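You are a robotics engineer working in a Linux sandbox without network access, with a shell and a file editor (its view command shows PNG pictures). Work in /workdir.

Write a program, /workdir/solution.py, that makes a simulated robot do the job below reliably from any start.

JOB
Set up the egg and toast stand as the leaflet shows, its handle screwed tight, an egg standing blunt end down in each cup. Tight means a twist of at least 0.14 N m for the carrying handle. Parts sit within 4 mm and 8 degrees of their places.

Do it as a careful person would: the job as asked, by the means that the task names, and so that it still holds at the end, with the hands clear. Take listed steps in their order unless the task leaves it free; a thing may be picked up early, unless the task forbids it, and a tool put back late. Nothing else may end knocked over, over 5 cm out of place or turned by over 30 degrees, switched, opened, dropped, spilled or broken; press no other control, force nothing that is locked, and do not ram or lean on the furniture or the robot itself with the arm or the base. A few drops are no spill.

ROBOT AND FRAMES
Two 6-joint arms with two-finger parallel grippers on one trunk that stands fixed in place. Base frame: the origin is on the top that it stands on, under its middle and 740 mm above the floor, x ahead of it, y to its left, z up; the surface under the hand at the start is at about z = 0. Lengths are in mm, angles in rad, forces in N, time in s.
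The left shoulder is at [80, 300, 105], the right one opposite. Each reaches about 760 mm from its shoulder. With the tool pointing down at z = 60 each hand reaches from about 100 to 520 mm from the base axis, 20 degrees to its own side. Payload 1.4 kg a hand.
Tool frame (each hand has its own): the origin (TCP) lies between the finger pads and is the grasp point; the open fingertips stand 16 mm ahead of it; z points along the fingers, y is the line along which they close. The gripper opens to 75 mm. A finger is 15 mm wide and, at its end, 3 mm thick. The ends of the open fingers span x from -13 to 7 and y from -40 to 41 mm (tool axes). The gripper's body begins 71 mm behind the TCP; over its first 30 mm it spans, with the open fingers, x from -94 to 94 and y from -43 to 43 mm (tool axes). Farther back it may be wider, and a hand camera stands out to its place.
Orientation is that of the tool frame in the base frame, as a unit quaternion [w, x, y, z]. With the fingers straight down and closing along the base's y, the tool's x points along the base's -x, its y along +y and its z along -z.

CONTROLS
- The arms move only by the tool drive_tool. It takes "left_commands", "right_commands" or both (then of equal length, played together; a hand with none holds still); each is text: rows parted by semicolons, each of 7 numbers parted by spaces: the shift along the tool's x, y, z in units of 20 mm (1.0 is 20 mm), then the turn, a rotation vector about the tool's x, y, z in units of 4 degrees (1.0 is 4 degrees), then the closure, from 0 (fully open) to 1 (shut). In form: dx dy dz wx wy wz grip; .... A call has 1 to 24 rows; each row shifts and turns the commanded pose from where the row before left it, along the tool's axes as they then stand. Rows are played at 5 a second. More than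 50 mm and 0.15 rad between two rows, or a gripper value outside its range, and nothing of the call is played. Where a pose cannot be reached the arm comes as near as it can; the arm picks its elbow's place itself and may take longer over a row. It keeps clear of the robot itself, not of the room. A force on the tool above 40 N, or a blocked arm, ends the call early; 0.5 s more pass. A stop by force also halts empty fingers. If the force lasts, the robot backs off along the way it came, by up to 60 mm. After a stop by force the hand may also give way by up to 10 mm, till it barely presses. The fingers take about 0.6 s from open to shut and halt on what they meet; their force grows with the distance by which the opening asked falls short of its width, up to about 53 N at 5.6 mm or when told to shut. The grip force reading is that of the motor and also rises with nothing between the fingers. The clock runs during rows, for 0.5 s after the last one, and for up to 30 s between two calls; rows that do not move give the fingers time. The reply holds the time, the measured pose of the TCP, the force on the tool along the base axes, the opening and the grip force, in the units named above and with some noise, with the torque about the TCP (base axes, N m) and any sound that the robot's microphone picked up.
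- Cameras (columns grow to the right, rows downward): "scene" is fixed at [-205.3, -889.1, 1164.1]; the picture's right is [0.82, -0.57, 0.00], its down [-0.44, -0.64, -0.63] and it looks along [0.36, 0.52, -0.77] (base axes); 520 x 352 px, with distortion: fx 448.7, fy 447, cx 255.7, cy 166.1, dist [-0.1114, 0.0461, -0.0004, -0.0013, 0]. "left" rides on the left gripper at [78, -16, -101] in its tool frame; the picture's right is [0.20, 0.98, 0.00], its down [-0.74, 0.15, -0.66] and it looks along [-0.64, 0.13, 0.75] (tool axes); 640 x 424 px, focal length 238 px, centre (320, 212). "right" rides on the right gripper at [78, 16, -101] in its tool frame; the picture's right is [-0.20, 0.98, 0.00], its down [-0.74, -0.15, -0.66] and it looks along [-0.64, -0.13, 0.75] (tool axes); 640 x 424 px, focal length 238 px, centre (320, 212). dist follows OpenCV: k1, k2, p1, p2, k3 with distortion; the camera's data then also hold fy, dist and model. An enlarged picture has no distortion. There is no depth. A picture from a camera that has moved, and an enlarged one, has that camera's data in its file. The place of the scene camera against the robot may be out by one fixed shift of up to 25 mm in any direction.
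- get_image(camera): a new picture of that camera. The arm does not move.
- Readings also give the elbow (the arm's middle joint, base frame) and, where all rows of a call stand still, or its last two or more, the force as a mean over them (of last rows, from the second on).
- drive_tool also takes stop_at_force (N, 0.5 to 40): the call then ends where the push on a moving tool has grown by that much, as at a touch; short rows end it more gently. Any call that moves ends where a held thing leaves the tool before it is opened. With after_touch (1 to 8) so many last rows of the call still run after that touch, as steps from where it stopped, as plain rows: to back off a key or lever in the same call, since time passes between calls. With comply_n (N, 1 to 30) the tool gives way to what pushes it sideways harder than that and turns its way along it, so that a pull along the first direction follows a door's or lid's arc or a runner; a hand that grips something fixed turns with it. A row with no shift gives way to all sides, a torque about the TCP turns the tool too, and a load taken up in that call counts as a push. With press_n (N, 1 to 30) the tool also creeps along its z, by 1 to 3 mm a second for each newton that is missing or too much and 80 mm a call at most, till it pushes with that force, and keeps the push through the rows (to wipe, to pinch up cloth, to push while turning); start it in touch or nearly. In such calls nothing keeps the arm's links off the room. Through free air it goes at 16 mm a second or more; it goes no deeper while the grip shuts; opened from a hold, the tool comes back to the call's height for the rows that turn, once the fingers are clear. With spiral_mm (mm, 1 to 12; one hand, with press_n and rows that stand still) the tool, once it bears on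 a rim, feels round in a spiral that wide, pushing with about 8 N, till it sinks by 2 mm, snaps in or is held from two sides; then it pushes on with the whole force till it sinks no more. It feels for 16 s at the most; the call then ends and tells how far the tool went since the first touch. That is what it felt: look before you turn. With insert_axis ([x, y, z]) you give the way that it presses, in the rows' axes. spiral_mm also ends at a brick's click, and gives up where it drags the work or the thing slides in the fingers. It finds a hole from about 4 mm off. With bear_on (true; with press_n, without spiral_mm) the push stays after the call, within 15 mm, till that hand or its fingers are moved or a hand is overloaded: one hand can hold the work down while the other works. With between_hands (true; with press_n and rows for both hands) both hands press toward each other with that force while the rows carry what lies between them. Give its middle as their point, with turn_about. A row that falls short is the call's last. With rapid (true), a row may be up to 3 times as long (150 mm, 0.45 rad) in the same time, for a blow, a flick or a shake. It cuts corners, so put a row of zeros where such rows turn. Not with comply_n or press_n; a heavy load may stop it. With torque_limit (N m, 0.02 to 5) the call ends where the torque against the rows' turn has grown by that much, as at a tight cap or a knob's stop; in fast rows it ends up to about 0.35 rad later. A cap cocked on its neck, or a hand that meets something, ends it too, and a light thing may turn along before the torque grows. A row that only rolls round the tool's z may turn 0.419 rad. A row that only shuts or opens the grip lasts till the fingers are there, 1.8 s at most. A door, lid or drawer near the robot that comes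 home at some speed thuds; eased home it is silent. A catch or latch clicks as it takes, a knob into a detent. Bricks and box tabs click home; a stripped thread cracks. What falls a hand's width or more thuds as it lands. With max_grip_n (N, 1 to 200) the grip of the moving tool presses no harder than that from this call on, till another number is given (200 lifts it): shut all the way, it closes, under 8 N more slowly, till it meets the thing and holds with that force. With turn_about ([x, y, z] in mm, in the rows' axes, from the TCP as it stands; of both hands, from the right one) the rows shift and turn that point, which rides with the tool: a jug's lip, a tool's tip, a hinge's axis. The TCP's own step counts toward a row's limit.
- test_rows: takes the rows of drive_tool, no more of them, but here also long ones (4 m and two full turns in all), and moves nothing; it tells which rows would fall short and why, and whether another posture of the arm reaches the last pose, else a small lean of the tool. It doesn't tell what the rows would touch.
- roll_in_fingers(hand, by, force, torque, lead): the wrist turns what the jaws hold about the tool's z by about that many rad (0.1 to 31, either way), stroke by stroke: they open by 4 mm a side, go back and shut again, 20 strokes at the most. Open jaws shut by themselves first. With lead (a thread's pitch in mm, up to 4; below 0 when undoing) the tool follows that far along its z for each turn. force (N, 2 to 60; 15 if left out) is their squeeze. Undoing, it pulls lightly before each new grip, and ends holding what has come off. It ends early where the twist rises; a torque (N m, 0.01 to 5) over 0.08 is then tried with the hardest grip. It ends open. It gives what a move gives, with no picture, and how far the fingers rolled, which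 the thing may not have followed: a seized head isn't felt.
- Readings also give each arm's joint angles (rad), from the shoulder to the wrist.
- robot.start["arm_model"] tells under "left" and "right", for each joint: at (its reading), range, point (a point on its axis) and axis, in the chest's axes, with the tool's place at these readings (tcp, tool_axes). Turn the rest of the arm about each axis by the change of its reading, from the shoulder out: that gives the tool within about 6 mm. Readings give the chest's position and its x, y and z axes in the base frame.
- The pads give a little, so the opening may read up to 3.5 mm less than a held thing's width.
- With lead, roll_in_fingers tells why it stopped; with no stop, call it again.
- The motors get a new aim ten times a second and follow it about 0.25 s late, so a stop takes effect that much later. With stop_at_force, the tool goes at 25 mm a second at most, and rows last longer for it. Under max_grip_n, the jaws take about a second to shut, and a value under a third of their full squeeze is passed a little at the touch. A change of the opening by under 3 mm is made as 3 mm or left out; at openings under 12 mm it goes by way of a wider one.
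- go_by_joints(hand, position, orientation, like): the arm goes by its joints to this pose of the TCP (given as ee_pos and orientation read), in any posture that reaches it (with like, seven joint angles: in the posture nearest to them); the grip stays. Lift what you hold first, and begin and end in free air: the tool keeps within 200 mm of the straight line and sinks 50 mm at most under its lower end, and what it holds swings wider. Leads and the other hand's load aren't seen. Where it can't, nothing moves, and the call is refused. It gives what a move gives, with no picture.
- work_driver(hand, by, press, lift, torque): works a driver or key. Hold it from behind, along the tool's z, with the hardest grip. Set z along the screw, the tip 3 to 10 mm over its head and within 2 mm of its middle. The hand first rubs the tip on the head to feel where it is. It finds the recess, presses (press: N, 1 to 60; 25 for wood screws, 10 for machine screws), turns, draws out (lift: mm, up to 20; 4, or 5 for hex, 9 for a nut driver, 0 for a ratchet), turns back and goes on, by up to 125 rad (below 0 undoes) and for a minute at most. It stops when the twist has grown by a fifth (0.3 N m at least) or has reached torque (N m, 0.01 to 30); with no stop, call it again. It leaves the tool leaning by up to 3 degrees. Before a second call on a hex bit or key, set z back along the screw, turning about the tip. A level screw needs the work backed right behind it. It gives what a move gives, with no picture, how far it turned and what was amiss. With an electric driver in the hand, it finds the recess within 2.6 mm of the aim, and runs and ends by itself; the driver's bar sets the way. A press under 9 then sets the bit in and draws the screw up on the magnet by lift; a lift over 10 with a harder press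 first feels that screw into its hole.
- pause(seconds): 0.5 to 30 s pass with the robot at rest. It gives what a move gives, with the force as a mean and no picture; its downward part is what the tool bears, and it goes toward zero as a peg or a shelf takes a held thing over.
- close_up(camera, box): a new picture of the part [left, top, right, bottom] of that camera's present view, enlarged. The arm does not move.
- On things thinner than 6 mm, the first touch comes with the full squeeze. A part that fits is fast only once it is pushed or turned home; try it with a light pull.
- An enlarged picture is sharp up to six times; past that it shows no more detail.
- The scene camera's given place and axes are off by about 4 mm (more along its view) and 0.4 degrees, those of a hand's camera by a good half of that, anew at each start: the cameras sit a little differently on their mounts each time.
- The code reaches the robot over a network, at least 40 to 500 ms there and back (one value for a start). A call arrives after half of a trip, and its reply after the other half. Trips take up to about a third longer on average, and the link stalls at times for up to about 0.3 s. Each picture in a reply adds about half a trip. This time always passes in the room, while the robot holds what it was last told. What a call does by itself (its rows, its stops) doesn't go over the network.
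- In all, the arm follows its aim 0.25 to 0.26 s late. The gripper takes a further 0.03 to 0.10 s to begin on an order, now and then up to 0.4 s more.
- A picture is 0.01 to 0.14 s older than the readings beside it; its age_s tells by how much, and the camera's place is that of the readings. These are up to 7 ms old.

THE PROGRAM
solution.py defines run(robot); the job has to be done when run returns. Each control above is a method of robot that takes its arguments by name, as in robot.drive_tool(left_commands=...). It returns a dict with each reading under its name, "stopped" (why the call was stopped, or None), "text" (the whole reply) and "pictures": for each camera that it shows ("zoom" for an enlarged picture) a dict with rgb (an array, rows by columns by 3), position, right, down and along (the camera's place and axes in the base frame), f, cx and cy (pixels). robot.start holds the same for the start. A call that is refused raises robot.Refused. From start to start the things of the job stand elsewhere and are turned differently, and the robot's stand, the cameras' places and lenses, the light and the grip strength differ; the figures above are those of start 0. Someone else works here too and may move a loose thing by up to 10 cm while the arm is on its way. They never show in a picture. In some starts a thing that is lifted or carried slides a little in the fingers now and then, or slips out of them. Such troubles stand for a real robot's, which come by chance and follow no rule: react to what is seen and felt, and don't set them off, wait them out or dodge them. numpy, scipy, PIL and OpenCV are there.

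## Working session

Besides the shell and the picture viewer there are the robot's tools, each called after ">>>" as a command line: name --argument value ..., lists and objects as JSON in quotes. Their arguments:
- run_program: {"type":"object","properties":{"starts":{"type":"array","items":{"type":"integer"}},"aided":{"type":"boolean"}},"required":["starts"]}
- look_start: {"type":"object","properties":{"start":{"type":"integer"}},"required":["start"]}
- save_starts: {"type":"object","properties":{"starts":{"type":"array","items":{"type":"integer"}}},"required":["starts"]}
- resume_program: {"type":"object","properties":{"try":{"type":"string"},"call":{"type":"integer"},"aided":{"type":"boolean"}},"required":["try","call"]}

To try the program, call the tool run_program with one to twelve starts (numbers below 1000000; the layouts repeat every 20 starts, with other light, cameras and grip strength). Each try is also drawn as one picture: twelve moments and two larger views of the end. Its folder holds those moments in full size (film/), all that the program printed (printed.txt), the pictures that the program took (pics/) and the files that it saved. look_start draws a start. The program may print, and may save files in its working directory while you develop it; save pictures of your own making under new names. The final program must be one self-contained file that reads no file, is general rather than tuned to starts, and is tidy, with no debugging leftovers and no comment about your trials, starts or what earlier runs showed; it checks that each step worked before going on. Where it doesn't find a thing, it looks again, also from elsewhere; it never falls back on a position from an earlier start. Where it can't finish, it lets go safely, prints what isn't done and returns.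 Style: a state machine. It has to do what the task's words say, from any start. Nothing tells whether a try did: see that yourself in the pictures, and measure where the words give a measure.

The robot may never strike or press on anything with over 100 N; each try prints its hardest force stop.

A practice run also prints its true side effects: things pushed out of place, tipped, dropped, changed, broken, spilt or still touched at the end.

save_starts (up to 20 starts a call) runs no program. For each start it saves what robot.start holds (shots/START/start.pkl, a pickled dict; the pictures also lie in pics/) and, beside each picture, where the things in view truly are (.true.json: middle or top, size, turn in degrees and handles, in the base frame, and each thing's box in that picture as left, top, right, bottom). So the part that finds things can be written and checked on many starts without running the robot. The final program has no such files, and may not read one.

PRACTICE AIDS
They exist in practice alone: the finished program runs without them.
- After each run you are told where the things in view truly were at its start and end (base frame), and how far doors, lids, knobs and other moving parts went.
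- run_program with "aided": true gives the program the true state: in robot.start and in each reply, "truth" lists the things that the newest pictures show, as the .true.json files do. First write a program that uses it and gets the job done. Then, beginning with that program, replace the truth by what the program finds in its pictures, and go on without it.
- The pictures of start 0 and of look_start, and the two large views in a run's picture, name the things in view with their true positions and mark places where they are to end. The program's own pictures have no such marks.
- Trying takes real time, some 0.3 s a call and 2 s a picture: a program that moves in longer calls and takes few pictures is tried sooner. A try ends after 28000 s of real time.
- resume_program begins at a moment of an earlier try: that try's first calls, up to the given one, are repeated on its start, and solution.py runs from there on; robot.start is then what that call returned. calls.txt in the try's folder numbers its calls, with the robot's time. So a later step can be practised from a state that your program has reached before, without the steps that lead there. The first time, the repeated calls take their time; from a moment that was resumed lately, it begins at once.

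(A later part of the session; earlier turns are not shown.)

```bash
cd /workdir && cat src/5_world.py src/6_motion.py src/7_eyes.py
```

```text
# ---------------------------------------------------------------- what the robot knows


class Setback(Exception):
    """A step did not turn out as planned."""


def grasp(point, tilt, depth):
    """The tool in a part's frame: its pads meet a point, this far ahead of the TCP, and it tilts along the part's x."""
    return shift(point) @ pointing(0.0, tilt * DEG) @ shift(-depth * Z)


def on_arch(angle):
    return [-30 * math.sin(angle * DEG), 0, 52.5 + 30 * math.cos(angle * DEG)]


@dataclass(eq=False)
class Kind:
    """One sort of part and how to handle it."""
    name: str
    shape: Shape
    tones: tuple        # the least and the most of its two colour tones, if it has a colour of its own
    grasps: list        # each with a cost
    turns: int          # in how many equal turns about its axis it looks the same
    width: float        # between the pads
    slack: float        # on either side when the fingers come down over it
    squeeze: float
    headroom: float     # how far over its grasp the fingers are clear of it
    entry: float        # how far it sinks from the mouth of its seat


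ROUND = 24
KINDS = {kind.name: kind for kind in [
    Kind("handle", HANDLE, ((0.25, 0.05), (0.95, 0.65)), [(grasp(98 * Z, t, 5), t / 12) for t in range(0, 41, 5)],
         ROUND, 27.5, 12, 200, 45, STUD_HEIGHT),
    Kind("hoop", HOOP, None, [(grasp(on_arch(a), t, 8), abs(a) / 30 + t / 60) for a in (0, 15, 30, 45)
                              for t in range(0, 53, 4)], 2, 4.2, 8, 200, 28, HOLE_DEPTH),
    Kind("salt pot", SALT, ((-0.2, -0.15), (0.22, 0.3)), [(grasp(45 * Z, t, 6), abs(t - 10) / 30)
                                                          for t in range(-10, 41, 10)], ROUND, 27.4, 9, 25, 42, HOLE_DEPTH),
    Kind("cup", CUP, ((-1.2, -0.7), (-0.12, -0.03)), [(grasp(35 * Z, t, 6), abs(t - 8) / 30) for t in range(0, 33, 8)],
         ROUND, 44.5, 9, 20, 48, HOLE_DEPTH),
    Kind("egg", EGG, ((0.2, 0.15), (0.8, 0.75)), [(grasp(25 * Z, t, 8), abs(t - 8) / 30) for t in range(0, 25, 8)],
         ROUND, 40.5, 9, 9, 55, 13),
    Kind("spoon", SPOON, None, [(grasp(87 * Z, t, 5), abs(t - 15) / 30) for t in range(0, 56, 5)],
         2, 4.0, 9, 200, 36, HOLE_DEPTH)]}


@dataclass(eq=False)
class Part:
    """A part with its pose in the frame of what holds it: the table, the rack, the base or a hand."""
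    kind: Kind
    frame: str
    pose: np.ndarray
    doubt: np.ndarray = None


@dataclass(eq=False)
class Seat:
    """A place on the base that the leaflet fills with a part."""
    kind: Kind
    pose: np.ndarray
    holes: list
    part: Part = None
    tries: int = 0


def leaflet():
    """The seats in the leaflet's order."""
    def sunk(name, holes, yaw=0.0):
        return Seat(KINDS[name], standing(*np.mean(holes, 0)[:2], -HOLE_DEPTH, yaw), holes)

    return ([Seat(KINDS["handle"], np.eye(4), [])] + [sunk("hoop", pair, math.pi / 2) for pair in HOOP_HOLES]
            + [sunk("salt pot", [SALT_HOLE])] + [sunk("cup", [hole]) for hole in CUP_HOLES]
            + [Seat(KINDS["egg"], standing(x, y, 11), []) for x, y, _, _ in CUP_HOLES]
            + [sunk("spoon", [hole]) for hole in SPOON_HOLES])


class Arm:
    """An arm as its motors know it: the angles that it was told, those that it reads, and why they differ.

    A joint comes to rest short of its command by a sag and, against its last motion, by a drag. Both are learnt.
    """

    def __init__(self, hand, start):
        self.hand, self.closure = hand, 0.0
        self.read(start)
        self.told = self.q
        self.mount = inverse(forward(hand, self.q)) @ camera_pose(start["pictures"][hand])
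        self.lag = np.column_stack([np.zeros(6), [0.005, 0.009, 0.009, 0.011, 0.01, 0.007]])
        self.lag_cov = np.tile(np.diag([0.008, 0.005]) ** 2, (6, 1, 1))

    def read(self, reply):
        w, x, y, z = reply[f"{self.hand}_orientation"]
        self.q = backward(self.hand, twist(np.r_[reply[f"{self.hand}_ee_pos"], Rotation.from_quat([x, y, z, w]).as_rotvec()]))
        self.gap = reply[f"{self.hand}_finger_gap"]
        self.force, self.torque = np.array(reply[f"{self.hand}_force"]), np.array(reply[f"{self.hand}_torque"])

    def commands(self, path):
        """The commands that take the joints along a path, and each joint's last sense of motion, from -1 to 1."""
        sense, commands = np.zeros(6), []
        for before, q in zip([self.q, *path], path):
            sense = np.clip(sense + (q - before) / 0.0015, -1, 1)
            commands.append(q + self.lag[:, 0] + sense * self.lag[:, 1])
        return np.clip(commands, JOINT_MIN - 0.03, JOINT_MAX + 0.03), sense

    def learn_lag(self, sense, travel):
        self.lag_cov += np.diag([0.004, 0.001]) ** 2 * min(1.0, 0.02 + travel)
        for j in np.flatnonzero(abs(sense) == 1):
            h, cov = np.array([1, sense[j]]), self.lag_cov[j]
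            gain = cov @ h / (h @ cov @ h + 0.0025 ** 2)
            self.lag[j] += gain * np.clip(self.told[j] - self.q[j] - h @ self.lag[j], -0.015, 0.015)
            self.lag_cov[j] = cov - np.outer(gain, h @ cov)


class World:
    """Where the arms, the landmarks and the parts are believed to be."""

    def __init__(self, start):
        self.calibration = Calibration()
        self.arms = {hand: Arm(hand, start) for hand in SIDE}
        self.landmarks, self.parts, self.seats = set(), [], leaflet()
        self.surveyed = False

    def frame(self, name):
        if name in SIDE:
            return self.calibration.tool(name, self.arms[name].q)
        return self.calibration.landmark(name) if name in LEVELS else np.eye(4)

    def pose(self, part):
        return self.frame(part.frame) @ part.pose

    def attach(self, part, frame):
        part.frame, part.pose = frame, inverse(self.frame(frame)) @ self.pose(part)

    def held(self, hand):
        return next((part for part in self.parts if part.frame == hand), None)

    def shape(self, landmark):
        if landmark != "base":
            return TRAY
        return base_shape([hole for seat in self.seats if not seat.part for hole in seat.holes])

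    def leaflet_front(self):
        """The leaflet stands behind the trays and leans away from the robot."""
        return max([self.frame(name)[0, 3] + TRAY_HALF[0] + 5 for name in self.landmarks - {"base"}], default=500.0)

    def ground(self, points):
        """The height of what lies under points."""
        height = np.full(points.shape[:-1], 0.0 if self.surveyed else 115.0)
        for name in self.landmarks:
            half, top = (BASE_HALF, BASE_TOP) if name == "base" else (TRAY_HALF, TRAY_FLOOR)
            over = (abs(apply(inverse(self.frame(name)), points)[..., :2]) < half).all(-1)
            height = np.maximum(height, over * top)
        return height


class Hull:
    """Convex pieces as their face planes, for a cautious measure of distance."""

    def __init__(self, pieces):
        planes = [np.unique(ConvexHull(piece).equations.round(6), axis=0) for piece in pieces]
        self.planes, self.starts = np.vstack(planes), np.cumsum([0] + [len(p) for p in planes[:-1]])

    def distance(self, points):
        return np.maximum.reduceat(points @ self.planes[:, :3].T + self.planes[:, 3], self.starts, axis=1).min(1)


FINGER_HULL = Hull(FINGER)
BODY_HULL = {hand: Hull(pieces) for hand, pieces in GRIPPER_BODY.items()}
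FAR = 40.0


def gaps(a, b):
    """The least distance between two sets of balls."""
    apart = length(a[..., :, None, :3] - b[..., None, :, :3]) - a[..., :, None, 3] - b[..., None, :, 3]
    return apart.min((-1, -2), initial=FAR)


class Obstacles:
    """All that one arm must keep clear of."""

    def __init__(self, world, hand, ignoring=(), other_arm=True):
        self.world, self.hand = world, hand
        self.robot = np.vstack([POLE, *arm_bulk(OTHER[hand], world.arms[OTHER[hand]].q)[:3 if other_arm else 0]])
        self.bulk = np.vstack([self.robot] + [placed(world.pose(part), part.kind.shape.bulk) for part in world.parts
                                              if part.frame != hand and part not in ignoring])

    def room_clearance(self, bulk):
        points, radius = bulk[..., :3], bulk[..., 3]
        over = points[..., 2] - self.world.ground(points)
        before = 0.87 * (self.world.leaflet_front() + 0.55 * np.minimum(points[..., 2], 260) - points[..., 0])
        return (np.minimum(over, before) - radius).min(-1)

    def gripper_clearance(self, tools, gap):
        corners = balls(np.vstack(finger_pieces(gap) + GRIPPER_BODY[self.hand]), 0)
        clear = np.minimum(self.room_clearance(placed(tools, corners)), FAR)
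        local = apply(inverse(tools), self.bulk[:, :3])
        poses, near = np.nonzero((abs(local - [3, 0, -92]) - self.bulk[:, 3:] < np.array([105, 62, 108]) + FAR).all(-1))
        if len(near):
            points = local[poses, near]
            beside = np.column_stack([points[:, 0], abs(points[:, 1]) - gap / 2, points[:, 2]])
            distance = np.minimum(BODY_HULL[self.hand].distance(points), FINGER_HULL.distance(beside))
            np.minimum.at(clear, poses, distance - self.bulk[near, 3])
        return clear

    def load_clearance(self, loads):
        clear = self.room_clearance(loads)
        for i, load in enumerate(loads):
            middle = load[:, :3].mean(0)
            reach = (length(load[:, :3] - middle) + load[:, 3]).max() + FAR
            clear[i] = min(clear[i], gaps(load, self.bulk[length(self.bulk[:, :3] - middle) - self.bulk[:, 3] < reach]))
        return clear

    def clearance(self, q, gap, load=None):
        """For rows of joint angles, how far the arm, its gripper and the balls of a load are from anything else."""
        tools = self.world.calibration.tool(self.hand, q)
        upper, fore, gripper = arm_bulk(self.hand, q)
        measures = [self.gripper_clearance(tools, gap), gaps(fore, self.robot), self.room_clearance(fore),
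                    gaps(upper, gripper) + 10]
        if load is not None:
            measures.append(self.load_clearance(placed(tools, load)))
        return np.min(measures, axis=0)


# ---------------------------------------------------------------- motion

PARKED = np.array([0.0, -0.35, 1.5, 1.4, 0.0, 0.0])


def lifted(hand, q, rise, pull=0.0):
    """Joint angles that hold the wrist higher and nearer to the arm's foot; the tool tilts where it must."""
    T = raised(forward(hand, q), rise)
    inward = -np.array([math.cos(q[0]), math.sin(q[0]), 0])
    options = backward(hand, shift(np.outer(pull + np.arange(0, 200, 20), inward)) @ T)
    options = options[np.isfinite(options).all(1) & (abs(options[:, 0] - q[0]) < 0.1)]
    return np.clip(options[0], JOINT_MIN, JOINT_MAX) if len(options) else q


def paced(hand, corners, stride, ramp=()):
    """Joint angles along straight lines through corners, about a stride of the tool apart, slower at both ends."""
    dense = np.vstack([np.linspace(a, b, 16) for a, b in zip(corners, corners[1:])])
    tools = forward(hand, dense)
    steps = untwist(inverse(tools[:-1]) @ tools[1:])
    run = np.r_[0, np.cumsum(np.maximum(length(steps[:, :3]), 320 * length(steps[:, 3:])) / stride + 1e-9)]
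    speeds = np.r_[ramp, np.ones(max(math.ceil(run[-1] - 2 * sum(ramp)), 0 if ramp else 1)), ramp[::-1]]
    at = np.cumsum(speeds) / speeds.sum() * run[-1]
    return np.stack([np.interp(at, run, angles) for angles in dense.T], 1)


def route(obstacles, start, goal, gap, load, margin=18.0):
    """The corners of a short way between two sets of joint angles that keeps clear of obstacles."""
    hand = obstacles.hand
    detours = [(0, 0), (35, 0), (75, 0), (125, 0), (60, 80), (130, 130), (190, 40)]
    outs, ins = ([lifted(hand, q, *detour) for detour in detours] for q in (start, goal))
    ways = [[start, a, b, goal] for a in outs for b in ins]
    best = (-np.inf, None)
    for way, q in sorted([(way, paced(hand, way, 12)) for way in ways], key=lambda item: len(item[1])):
        q = np.vstack([start, q])
        clear = obstacles.clearance(q, gap, load)
        gained = 2.5 * np.arange(len(q)) - 2
        spare = (clear - np.minimum(margin, np.minimum(clear[0] + gained, clear[-1] + gained[::-1]))).min()
        if spare >= 0:
            return way
        best = max(best, (spare, way), key=lambda item: item[0])
    log("tight route", hand, best[0])  # DEV
    if best[0] < -0.7 * margin:
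        raise Setback(f"the {hand} arm has no free way")
    return best[1]


class Motion:
    """Moves arms and fingers. Poses are true ones, as far as the calibration knows."""

    def __init__(self, robot, world):
        self.robot, self.world, self.calibration = robot, world, world.calibration

    def take_in(self, reply):
        for hand, arm in self.world.arms.items():
            before = arm.q
            arm.read(reply)
            self.calibration.moved(hand, abs(arm.q - before))

    def relax(self, hand):
        """Tells the arm to be where it is, which also makes its command known again."""
        arm = self.world.arms[hand]
        arm.told = np.clip(arm.q + arm.lag[:, 0], JOINT_MIN, JOINT_MAX)
        T = forward(hand, arm.told)
        x, y, z, w = Rotation.from_matrix(T[:3, :3]).as_quat().tolist()
        try:
            self.take_in(self.robot.go_by_joints(hand=hand, position=T[:3, 3].tolist(), orientation=[w, x, y, z]))
        except self.robot.Refused:
            log("relax refused")  # DEV
            arm.lag_cov[:, 0, 0] += 0.02 ** 2

    def drive(self, hand, commands, **options):
        """Plays joint commands as rows of the tool."""
        arm, rows = self.world.arms[hand], []
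        for before, q in zip([arm.told, *commands], commands):
            step = untwist(inverse(forward(hand, before)) @ forward(hand, q))
            count = 1 + int(max(length(step[:3]) / 48, length(step[3:]) / 0.145))
            tools = forward(hand, np.linspace(before, q, count + 1))
            rows.extend(untwist(inverse(tools[:-1]) @ tools[1:]) / np.repeat([20, 4 * DEG], 3))
        arm.told = commands[-1]
        for chunk in np.array_split(rows, math.ceil(len(rows) / 24)):
            text = ";".join(" ".join(f"{value:.5f}" for value in [*row, arm.closure]) for row in chunk)
            reply = self.robot.drive_tool(**{f"{hand}_commands": text}, **options)
            self.take_in(reply)
            if reply["stopped"] or any("out of reach" in key for key in reply):
                self.relax(hand)
                raise Setback(f"the {hand} arm was stopped: {reply['stopped']}")

    def follow(self, hand, path, free=True):
        """Takes the joints along a path; a move in free air also shows how much they lag."""
        arm = self.world.arms[hand]
        if joint_room(np.asarray(path)).min() < -0.035:
            raise Setback(f"the {hand} arm does not reach")
        travel = abs(path[-1] - arm.q).max()
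        commands, sense = arm.commands(path)
        self.drive(hand, commands)
        if free:
            arm.learn_lag(sense, travel)

    def travel(self, hand, goal, gap=None):
        """Goes round obstacles to a set of joint angles, and brings empty fingers to a gap on the way."""
        arm, part = self.world.arms[hand], self.world.held(hand)
        if joint_room(goal) < -0.03:
            raise Setback(f"the {hand} arm does not reach")
        if gap is not None:
            arm.closure = 1 - gap / FULL_GAP
        elif abs(goal - arm.q).max() < 0.02:
            return
        load = placed(part.pose, part.kind.shape.bulk) if part else None
        way = route(Obstacles(self.world, hand), arm.q, goal, max(arm.gap, gap or 0), load)
        self.follow(hand, paced(hand, way, 38, ramp=(0.25, 0.65)))

    def line(self, hand, start, poses, stride):
        tools = []
        for a, b in zip([start, *poses], poses):
            step = untwist(inverse(a) @ b)
            count = max(1, math.ceil(max(length(step[:3]), 160 * length(step[3:])) / stride))
            tools.extend(a @ twist(np.outer(np.arange(1, count + 1) / count, step)))
        return self.calibration.joints(hand, np.array(tools))

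    def slide(self, hand, *poses, stride=10.0, free=True):
        """Moves the tool along straight lines through poses."""
        self.follow(hand, self.line(hand, self.world.frame(hand), poses, stride), free)

    def settle(self, hand, pose, tolerance=1.2):
        for _ in range(4):
            if length(self.world.frame(hand)[:3, 3] - pose[:3, 3]) <= tolerance:
                return
            self.slide(hand, pose, stride=4)

    def open(self, hand, gap):
        arm = self.world.arms[hand]
        arm.closure = 1 - min(gap, FULL_GAP) / FULL_GAP
        self.drive(hand, [arm.told] * 2)

    def close(self, hand, squeeze):
        arm = self.world.arms[hand]
        arm.closure = 1.0
        self.drive(hand, [arm.q + arm.lag[:, 0]] * 3, max_grip_n=squeeze)

    def park(self, hand, yaw=0.0):
        self.travel(hand, PARKED + yaw * np.eye(6)[0])


# ---------------------------------------------------------------- looking

CLEAR_RAY = unit(np.array([0, -0.42, 1]))   # through the middle of what the fingers leave free of a hand's picture
BALL = lathe((-1, 0), (-0.5, 0.87), (0, 1), (0.5, 0.87), (1, 0), count=8)


def square(point, half):
    return point[0] - half, point[0] + half, point[1] - half, point[1] + half


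class Eyes:
    """Takes pictures and brings what they show into the world."""

    def __init__(self, robot, world):
        self.robot, self.world, self.calibration = robot, world, world.calibration
        self.first = {camera: self.develop(camera, picture) for camera, picture in robot.start["pictures"].items()}

    def furnish(self, view, postures):
        """Gives a view its true pose and the robot's outline, for the arms' joint angles."""
        view.q, view.arms = postures.get(view.camera), []
        view.pose = self.calibration.camera(view)
        for hand, q in postures.items():
            tool, fingers = self.calibration.tool(hand, q), finger_pieces(self.world.arms[hand].gap)
            links = [ball[:3] + ball[3] * BALL for ball in np.vstack(arm_bulk(hand, q)[:2])]
            view.arms += [np.vstack(pair) for pair in zip(links, links[1:])]
            if hand == view.camera:
                view.gripper = [apply(inverse(view.pose) @ tool, piece) for piece in fingers + [PALM]]
            else:
                view.arms += [apply(tool, piece) for piece in fingers + GRIPPER_BODY[hand]]
        return view

    def postures(self, **changed):
        return {hand: changed.get(hand, arm.q) for hand, arm in self.world.arms.items()}

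    def develop(self, camera, picture):
        view = View(camera, picture)
        if camera in SIDE:
            arm = self.world.arms[camera]
            arm.q = backward(camera, view.reported @ inverse(arm.mount))
        return self.furnish(view, self.postures())

    def imagine(self, camera, **changed):
        """A view without a new picture, to work out what a camera would see."""
        view, postures = copy.copy(self.first[camera]), self.postures(**changed)
        if camera in SIDE:
            view.reported = forward(camera, postures[camera]) @ self.world.arms[camera].mount
        return self.furnish(view, postures)

    def look(self, camera, around=None):
        """A new picture, enlarged round some points if these are given."""
        if around is not None:
            view = self.imagine(camera)
            uv = np.clip(view.project(around), 0, view.size)
            share = max((np.ptp(uv, axis=0) / view.size).max(), 1 / 6)
            if share < 0.9:
                half = share * view.size / 2
                middle = np.clip((uv.min(0) + uv.max(0)) / 2, half, view.size - half)
                frame = [int(round(value)) for value in (*(middle - half), *(middle + half))]
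                return self.develop(camera, self.robot.close_up(camera=camera, box=frame)["pictures"]["zoom"])
        return self.develop(camera, self.robot.get_image(camera=camera)["pictures"][camera])

    def screen(self, view, but=None):
        view.hide([apply(self.world.pose(part), piece) for part in self.world.parts if part is not but
                   for piece in part.kind.shape.pieces])

    def sight(self, view, name):
        """Corrects the calibration by a landmark. Tells whether it is where it should be, or None if out of sight."""
        self.screen(view)
        shape, pose = self.world.shape(name), self.world.frame(name)
        outline = Outline(shape, pose, view)
        if len(outline.uv) < 20 or name != "base" and outline.share < 0.3:
            return None
        fit = refine(shape, [view], pose, self.calibration.doubt(view, name))
        log("sight", name, view.camera, fit.x[:3], 1000 * fit.x[3:], fit.support, fit.count, fit=(fit, [view]))  # DEV
        if fit.support >= 0.6:
            self.calibration.learn(view, name, fit)
        return fit.support >= 0.6

    def orient(self, view):
        return {name: self.sight(view, name) for name in sorted(self.world.landmarks)}

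    def find_landmark(self, view, name, area, yaws):
        """Looks for a landmark all over an area."""
        self.screen(view)
        shape, best = self.world.shape(name), (0.6, None, None)
        for _, pose in scan(shape, view, [standing(0, 0, LEVELS[name], yaw) for yaw in yaws], area, 2.5, 700):
            trial = copy.deepcopy(self.calibration)
            trial.put(name, pose)
            doubt = inverse(inverse(trial.doubt(view, name)) + inverse(spread([5, 5, 30], [0.2, 0.2, 0.04])))
            fit = refine(shape, [view], pose, doubt)
            score = fit.support * min(1.0, 2.5 * Outline(shape, fit.pose, view).share)
            log("  candidate", name, pose[:2, 3], yaw_of(pose) / DEG, fit.support, score)  # DEV
            best = max(best, (score, pose, fit), key=lambda item: item[0])
        _, pose, fit = best
        if fit:
            self.calibration.put(name, pose)
            self.calibration.learn(view, name, fit)
            self.world.landmarks.add(name)
            log("found", name, view.camera, self.calibration.values(name), fit.support, fit=(fit, [view]))  # DEV
        return bool(fit)

    def is_like(self, kind, fit, view, support=0.6):
        """Whether a fit has the edges and the colour of a kind of part."""
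        if fit.count < 12 or fit.support < support:
            return False
        body = kind.shape.pieces[-1]
        colour = view.colour(apply(fit.pose, (body[::5] + body.mean(0)) / 2))
        return not kind.tones or colour is not None and (np.clip(colour[1:], *kind.tones) == colour[1:]).all()

    def find_standing(self, view, kind, area):
        """Fits of upright parts of a kind in an area, other than those already known, the clearest first."""
        self.screen(view)
        fits = []
        for _, pose in scan(kind.shape, view, [standing(0, 0, TRAY_FLOOR)], area, tile=90, keep=12):
            pose[2, 3] = self.world.ground(pose[:3, 3])
            fit = refine(kind.shape, [view], pose, spread([3, 3, 1.5], 0.015), np.zeros(6))
            taken = [self.world.pose(part) for part in self.world.parts] + [other.pose for other in fits]
            ok = self.is_like(kind, fit, view)  # DEV
            body = kind.shape.pieces[-1]  # DEV
            if fit.support > 0.45: log("  cand", kind.name, fit.pose[:3, 3], _, fit.support, Outline(kind.shape, fit.pose, view).share, view.colour(apply(fit.pose, (body[::5] + body.mean(0)) / 2)), ok)  # DEV
            if (self.is_like(kind, fit, view) and Outline(kind.shape, fit.pose, view).share > 0.55
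                    and all(length((T - fit.pose)[:2, 3]) > 24 for T in taken)):
                fits.append(fit)
        return sorted(fits, key=lambda fit: -fit.support)

    def viewpoints(self, hand, target, distance, side, roll=None, count=1):
        """Joint angles at which a hand's camera sees a target from about this distance and from about this side."""
        ahead = bearing(target - ARM_FOOT[hand])
        azimuths, tilts, rolls, ranges = grid(ahead + np.arange(-90, 91, 15) * DEG, np.arange(5, 86, 10) * DEG,
                                              np.arange(-180, 180, 15) * DEG, [0.8, 1.0, 1.25, 1.55])
        tools = pointing(azimuths, tilts, rolls)
        cameras = tools @ self.world.arms[hand].mount
        rays = cameras[:, :3, :3] @ CLEAR_RAY
        tools[:, :3, 3] = target - distance * ranges[:, None] * rays - cameras[:, :3, 3]
        q = self.calibration.joints(hand, tools)
        cost = length(rays + unit(side)) + 0.8 * abs(np.log(ranges)) + 0.06 * length(q - self.world.arms[hand].q)
        if roll is not None:
            cost += 0.4 * abs(q[:, 5] - roll)
        order = [i for i in np.argsort(cost) if joint_room(q[i]) > 0.02]
        obstacles, found = Obstacles(self.world, hand), []
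        for start in range(0, min(len(order), 1200), 40):
            some = q[order[start:start + 40]]
            found.extend(some[obstacles.clearance(some, FULL_GAP) > 28])
            if len(found) >= count:
                break
        return found[:count]
```

```bash
cd /workdir && for f in tools/build.sh tools/dry.py tools/mont.py exp/devhead.py exp/devtail.py exp/e6.py exp/dv.py; do echo "=== $f"; cat $f; done; ls runs/010_start9 runs/010_start9/pics; cat runs/010_start9/log.txt; cat runs/010_start9/calls.txt | cut -c1-200
```

```text
=== tools/build.sh
#!/bin/bash
# dev build: tools/build.sh [experiment files]; clean build: tools/build.sh final
cd /workdir
if [ "$1" = final ]; then cat src/[0-9]*.py | grep -v '# DEV$' > solution.py
else cat src/[0-9]*.py exp/devhead.py "$@" > exp/sol.py; cat exp/sol.py exp/devtail.py > solution.py; fi
python3 -m py_compile solution.py
=== tools/dry.py
# dry run with an ideal robot and stale pictures
import pickle,sys,os
sys.path.insert(0,'/workdir/exp')
from sol import *
import sol
class R:
    class Refused(Exception): pass
    def __init__(s,n):
        s.start=pickle.load(open(f'/workdir/shots/{n}/start.pkl','rb')); s.r=dict(s.start,pictures={},text='',stopped=None); s.T={h:forward(h,Arm(h,s.start).q) for h in SIDE}
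        s.M={h:Arm(h,s.start).mount for h in SIDE}
    def drive_tool(s,**k):
        for h in SIDE:
            for row in k.get(h+'_commands','').split(';') if h+'_commands' in k else []:
                x=np.array(row.split(),float); s.T[h]=s.T[h]@twist(x[:6]*np.repeat([20,4*DEG],3)); s.r['time']+=0.2; s.r[h+'_finger_gap']=75*(1-x[6])
            s.r[h+'_ee_pos']=s.T[h][:3,3].tolist(); s.r[h+'_orientation']=Rotation.from_matrix(s.T[h][:3,:3]).as_quat()[[3,0,1,2]].tolist()
        s.r['time']+=0.7; return dict(s.r)
    def pic(s,c):
        p=dict(s.start['pictures'][c])
        if c in SIDE: T=s.T[c]@s.M[c]; p.update(position=T[:3,3],right=T[:3,0],down=T[:3,1],along=T[:3,2])
        return p
    def get_image(s,camera): return dict(pictures={camera:s.pic(camera)})
    def close_up(s,camera,box): return dict(pictures={'zoom':s.pic(camera)})
    def __getattr__(s,n): return lambda **k: dict(s.r)
if __name__=='__main__':
    try: sol.run(Recorder(R(int(sys.argv[1]) if sys.argv[1:] else 4)))
    finally: print('\n'.join(DEV['lines'][-25:]))
=== tools/mont.py
import sys,cv2,numpy as np,os
def mont(ims,out,cols=3,w=620,labels=None):
    h=int(w*424/640); rows=(len(ims)+cols-1)//cols
    C=np.zeros((rows*h,cols*w,3),np.uint8)
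    for k,i in enumerate(ims):
        if i.ndim==2: i=cv2.cvtColor(i,cv2.COLOR_GRAY2BGR)
        s=min(h/i.shape[0],w/i.shape[1]); i=cv2.resize(i,(int(i.shape[1]*s),int(i.shape[0]*s)),interpolation=cv2.INTER_AREA if s<1 else cv2.INTER_CUBIC)
        if labels: cv2.putText(i,labels[k],(4,16),0,0.55,(0,0,0),3); cv2.putText(i,labels[k],(4,16),0,0.55,(0,255,255),1)
        C[k//cols*h:k//cols*h+i.shape[0],k%cols*w:k%cols*w+i.shape[1]]=i
    cv2.imwrite(out,C)
if __name__=='__main__':
    fs=sys.argv[3:]
    mont([cv2.imread(f) for f in fs],'/workdir/v/a.png',int(sys.argv[1]),int(sys.argv[2]),[os.path.basename(f)[:-4] for f in fs])
=== exp/devhead.py


# ---- development only
import pickle, time, traceback
np.set_printoptions(precision=1, suppress=True, linewidth=200)
DEV = dict(lines=[], calls=[], fits=None, t=0.0, truth=None, pics=0)
def log(*items, fit=None):
    def f(x):
        if isinstance(x, np.ndarray): return '[' + ' '.join(('%.2f' if abs(x).max(initial=0) < 3 else '%.1f') % v for v in x.ravel()) + ']'
        return '%.2f' % x if isinstance(x, (float, np.floating)) else str(x)
    line = '%d %.0fs ' % (len(DEV['calls']), DEV['t']) + ' '.join(map(f, items))
    if fit and DEV['fits'] is not None:
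        line += ' #%d' % len(DEV['fits']); DEV['fits'].append((line, fit[0], [copy.copy(v) for v in fit[1]]))
    DEV['lines'].append(line)
class Recorder:
    def __init__(self, robot):
        self.robot, self.start, self.Refused = robot, robot.start, robot.Refused
    @staticmethod
    def slim(r):
        return dict(r, pictures={c: {k: v for k, v in p.items() if k != 'rgb'} for c, p in r.get('pictures', {}).items()})
    def __getattr__(self, name):
        def call(**kw):
            try:
                r = getattr(self.robot, name)(**kw)
            except self.Refused as e:
                DEV['calls'].append((name, kw, str(e))); log('REFUSED', name, e); raise
            DEV['calls'].append((name, kw, self.slim(r))); DEV['t'] = r.get('time', DEV['t'])
            if r.get('pictures') and r.get('truth'): DEV['truth'] = r['truth']
            if not r.get('pictures'):
                ex = [l for l in r['text'].split('\n') if not l.startswith(('left_', 'right_', 'chest', 'time', 'truth')) and 'joints allow' not in l]
                if ex: log('  !', name, ex)
            return r
        return call
=== exp/devtail.py


_run = run
def run(robot):
    t = time.time(); c = time.process_time()
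    try:
        _run(Recorder(robot))
    except Exception:
        log(traceback.format_exc()); print(traceback.format_exc()[-600:])
    finally:
        log('real %.0f s, cpu %.0f s' % (time.time() - t, time.process_time() - c))
        open('log.txt', 'w').write('\n'.join(DEV['lines']) + '\n')
        pickle.dump((Recorder.slim(robot.start), DEV['calls']), open('calls.pkl', 'wb'))
=== exp/e6.py
def run(robot):
    world = World(robot.start); motion = Motion(robot, world); eyes = Eyes(robot, world)
    scene = eyes.first["scene"]
    eyes.find_landmark(scene, "rack", (120, 500, -150, 330), np.arange(-24, 25, 3) * DEG)
    eyes.find_landmark(scene, "tray", (120, 500, -750, -300), np.arange(-24, 25, 3) * DEG)
    motion.park("left"); motion.park("right", 0.4)
    middle = (world.frame("rack")[:3, 3] + world.frame("tray")[:3, 3]) / 2
    world.parts += [Part(KINDS["hoop"], "rack", T) for T in RACK_HOOPS] + [Part(KINDS["spoon"], "rack", T) for T in RACK_SPOONS]
    views = []
    for roll in (1.3, 0, -1.3):
        target = world.frame("base")[:3, 3] if "base" in world.landmarks else middle
        motion.travel("right", eyes.viewpoints("right", target, 300, Z, roll)[0])
        view = eyes.look("right"); eyes.orient(view); views.append(view)
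        if "base" not in world.landmarks:
            eyes.find_landmark(view, "base", square(middle, 180), np.arange(0, 360, 3) * DEG)
    for name in ("tray", "rack"):
        T = world.frame(name)
        view = eyes.look("scene", apply(T, box((-260, 190), (-200, 200), (0, 100)))); eyes.orient(view); views.append(view)
    motion.travel("right", eyes.viewpoints("right", world.frame("tray")[:3, 3], 330, Z)[0])
    view = eyes.look("right"); eyes.orient(view); views.append(view)
    for h in ("right", "scene"): log(h, world.calibration.values(h)[:6] * 1000, world.calibration.values(h)[18:21])
    for n in LEVELS: log(n, world.calibration.values(n) * [1, 1, 1 / DEG])
=== exp/dv.py
import sys,glob,json,pickle,time
sys.path[:0]=['/workdir/exp','/workdir/tools']
from sol import *
from mont import mont
np.set_printoptions(precision=2,suppress=True,linewidth=170)
def rundir(run): return glob.glob(f'/workdir/runs/{run:03d}_*')[0]
def picfiles(run): return sorted([f for f in glob.glob(rundir(run)+'/pics/*.png') if '/000_' not in f],key=lambda f:int(f.split('/')[-1].split('_')[0]))
def vfile(f,cam='x'):
    p=json.load(open(f[:-4]+'.json')); p['rgb']=cv2.imread(f)[...,::-1].copy(); v=View(cam,p); v.file=f; return v
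def draw(view,items,scale=2,crop=True,pad=25):
    im=cv2.resize(view.rgb[...,::-1],None,fx=scale,fy=scale,interpolation=cv2.INTER_CUBIC); U=[]
    for (shape,T),col in zip(items,[(0,255,0),(0,0,255),(255,0,255),(255,255,0)]+[(0,255,255)]*99):
        o=Outline(shape,T,view); U.append(o.uv)
        for u in o.uv: cv2.circle(im,tuple(np.round(((u+0.5)*scale-0.5)*16).astype(int)),20,col,-1,cv2.LINE_AA,4)
    U=np.vstack(U) if U else []
    if crop and len(U):
        a=np.maximum((U.min(0)-pad)*scale,0).astype(int); b=((U.max(0)+pad)*scale).astype(int); im=im[a[1]:b[1],a[0]:b[0]]
    return im
def read(r,h):
    w,x,y,z=r[h+'_orientation']; T=shift(r[h+'_ee_pos']); T[:3,:3]=Rotation.from_quat([x,y,z,w]).as_matrix(); return T
def oldviews(run):
    L=pickle.load(open(rundir(run)+'/log.pkl','rb')); out=[]
    for l,f in zip([l for l in L if l['pics']],picfiles(run)):
        h=l['kw']['camera']; v=vfile(f,h); v.state=l['state']; v.n=int(f.split('/')[-1][:3])
        if h!='scene': v.q=backward(h,read(l['state'],h))
        out.append(v)
    return out
def shot(s):
    st=pickle.load(open(f'/workdir/shots/{s}/start.pkl','rb')); th={}
    for c in ('scene','left','right'):
        d=json.load(open(f'/workdir/shots/{s}/pics/000_{c}.true.json'))
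        d=d if isinstance(d,list) else d.get('things',d)
        for t in d: th[(t['name'],tuple(t['centre'][:2]))]=t
    return st,list(th.values())
runs/010_start9:
calls.pkl
calls.txt
film
film.png
log.txt
pics
printed.txt
solution.py

runs/010_start9/pics:
000_left.json
000_left.png
000_right.json
000_right.png
000_scene.json
000_scene.png
005_right.json
005_right.png
009_right.json
009_right.png
012_right.json
012_right.png
013_zoom.json
013_zoom.png
014_zoom.json
014_zoom.png
016_right.json
016_right.png
0 0s   candidate rack [237.5 50.0] 3.00 0.90 0.90
0 0s   candidate rack [150.0 327.5] 3.00 0.25 0.25
0 0s   candidate rack [220.0 50.0] 6.00 0.90 0.90
0 0s   candidate rack [240.0 25.0] -3.00 0.90 0.90
0 0s   candidate rack [195.0 45.0] -6.00 0.42 0.42
0 0s   candidate rack [237.5 67.5] 18.00 0.28 0.28
0 0s found rack scene [230.1 33.9 0.1] 0.90
0 0s   candidate tray [265.0 -562.5] 0.00 0.93 0.93
0 0s   candidate tray [260.0 -542.5] 6.00 0.93 0.93
0 0s   candidate tray [257.5 -577.5] -6.00 0.93 0.93
0 0s   candidate tray [247.5 -562.5] 3.00 0.93 0.93
0 0s   candidate tray [190.0 -560.0] 0.00 0.43 0.43
0 0s   candidate tray [245.0 -547.5] 12.00 0.16 0.16
0 0s found tray scene [265.9 -564.0 -0.0] 0.93
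4 11s sight tray right [-13.0 -27.9 0.6] [-9.5 -8.3 -41.4] 0.96 52
4 11s   candidate base [280.3 -282.1] -93.00 0.93 0.93
4 11s   candidate base [280.3 -282.1] 87.00 0.88 0.88
4 11s   candidate base [282.8 -204.6] -93.00 0.37 0.37
4 11s   candidate base [285.3 -204.6] 87.00 0.39 0.39
4 11s   candidate base [280.3 -357.1] -90.00 0.24 0.24
4 11s   candidate base [277.8 -357.1] 90.00 0.26 0.26
4 11s found base right [277.4 -281.2 -1.6] 0.93
6 16s sight base right [1.5 3.6 0.0] [0.9 2.9 4.7] 1.00 418
6 16s sight rack right [1.33 0.28 0.36] [1.4 -0.5 -3.7] 0.93 57
6 16s sight tray right [-0.65 0.28 -2.95] [9.0 -1.8 4.4] 0.83 100
8 21s sight base right [-0.42 1.68 0.78] [2.5 3.9 1.4] 1.00 376
8 21s sight rack right [0.17 0.49 0.16] [0.82 -1.01 -0.39] 0.97 77
9 21s sight base scene [0.60 -0.32 0.65] [-0.02 1.09 -0.07] 0.99 369
9 21s sight tray scene [-1.8 -1.0 3.1] [-1.67 -0.11 -1.91] 0.94 184
10 21s sight base scene [0.22 -0.17 0.59] [0.77 1.66 0.43] 1.00 388
10 21s sight rack scene [-0.58 -0.10 0.73] [1.24 0.79 1.49] 0.92 77
12 25s sight base right [2.92 -0.09 -0.63] [0.86 -0.77 -0.80] 0.99 110
12 25s sight tray right [0.38 0.75 0.81] [-4.0 4.2 -0.7] 0.90 125
12 25s right [-3.4 -7.6 2.0 16.5 6.6 -40.8] [2.99 0.03 -1.52]
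12 25s scene [8342.0 13608.0 -1339.0 -6.1 3.7 -0.3] []
12 25s base [280.1 -280.7 -91.8]
12 25s rack [230.5 13.1 3.1]
12 25s tray [265.3 -584.7 -0.2]
12 25s real 26 s, cpu 5 s
1 3.4 s drive_tool
2 5.9 s drive_tool
3 10.8 s drive_tool
4 10.9 s get_image
5 16.0 s drive_tool
6 16.1 s get_image
7 21.1 s drive_tool
8 21.1 s get_image
9 21.6 s close_up
10 22.0 s close_up
11 25.2 s drive_tool
12 25.3 s get_image
```

```bash
cd /workdir && rm -f v/a.png && python3 tools/mont.py 3 620 runs/010_start9/pics/{000_scene,005_right,009_right,013_zoom,014_zoom,016_right}.png
```

```text
(no output)
```

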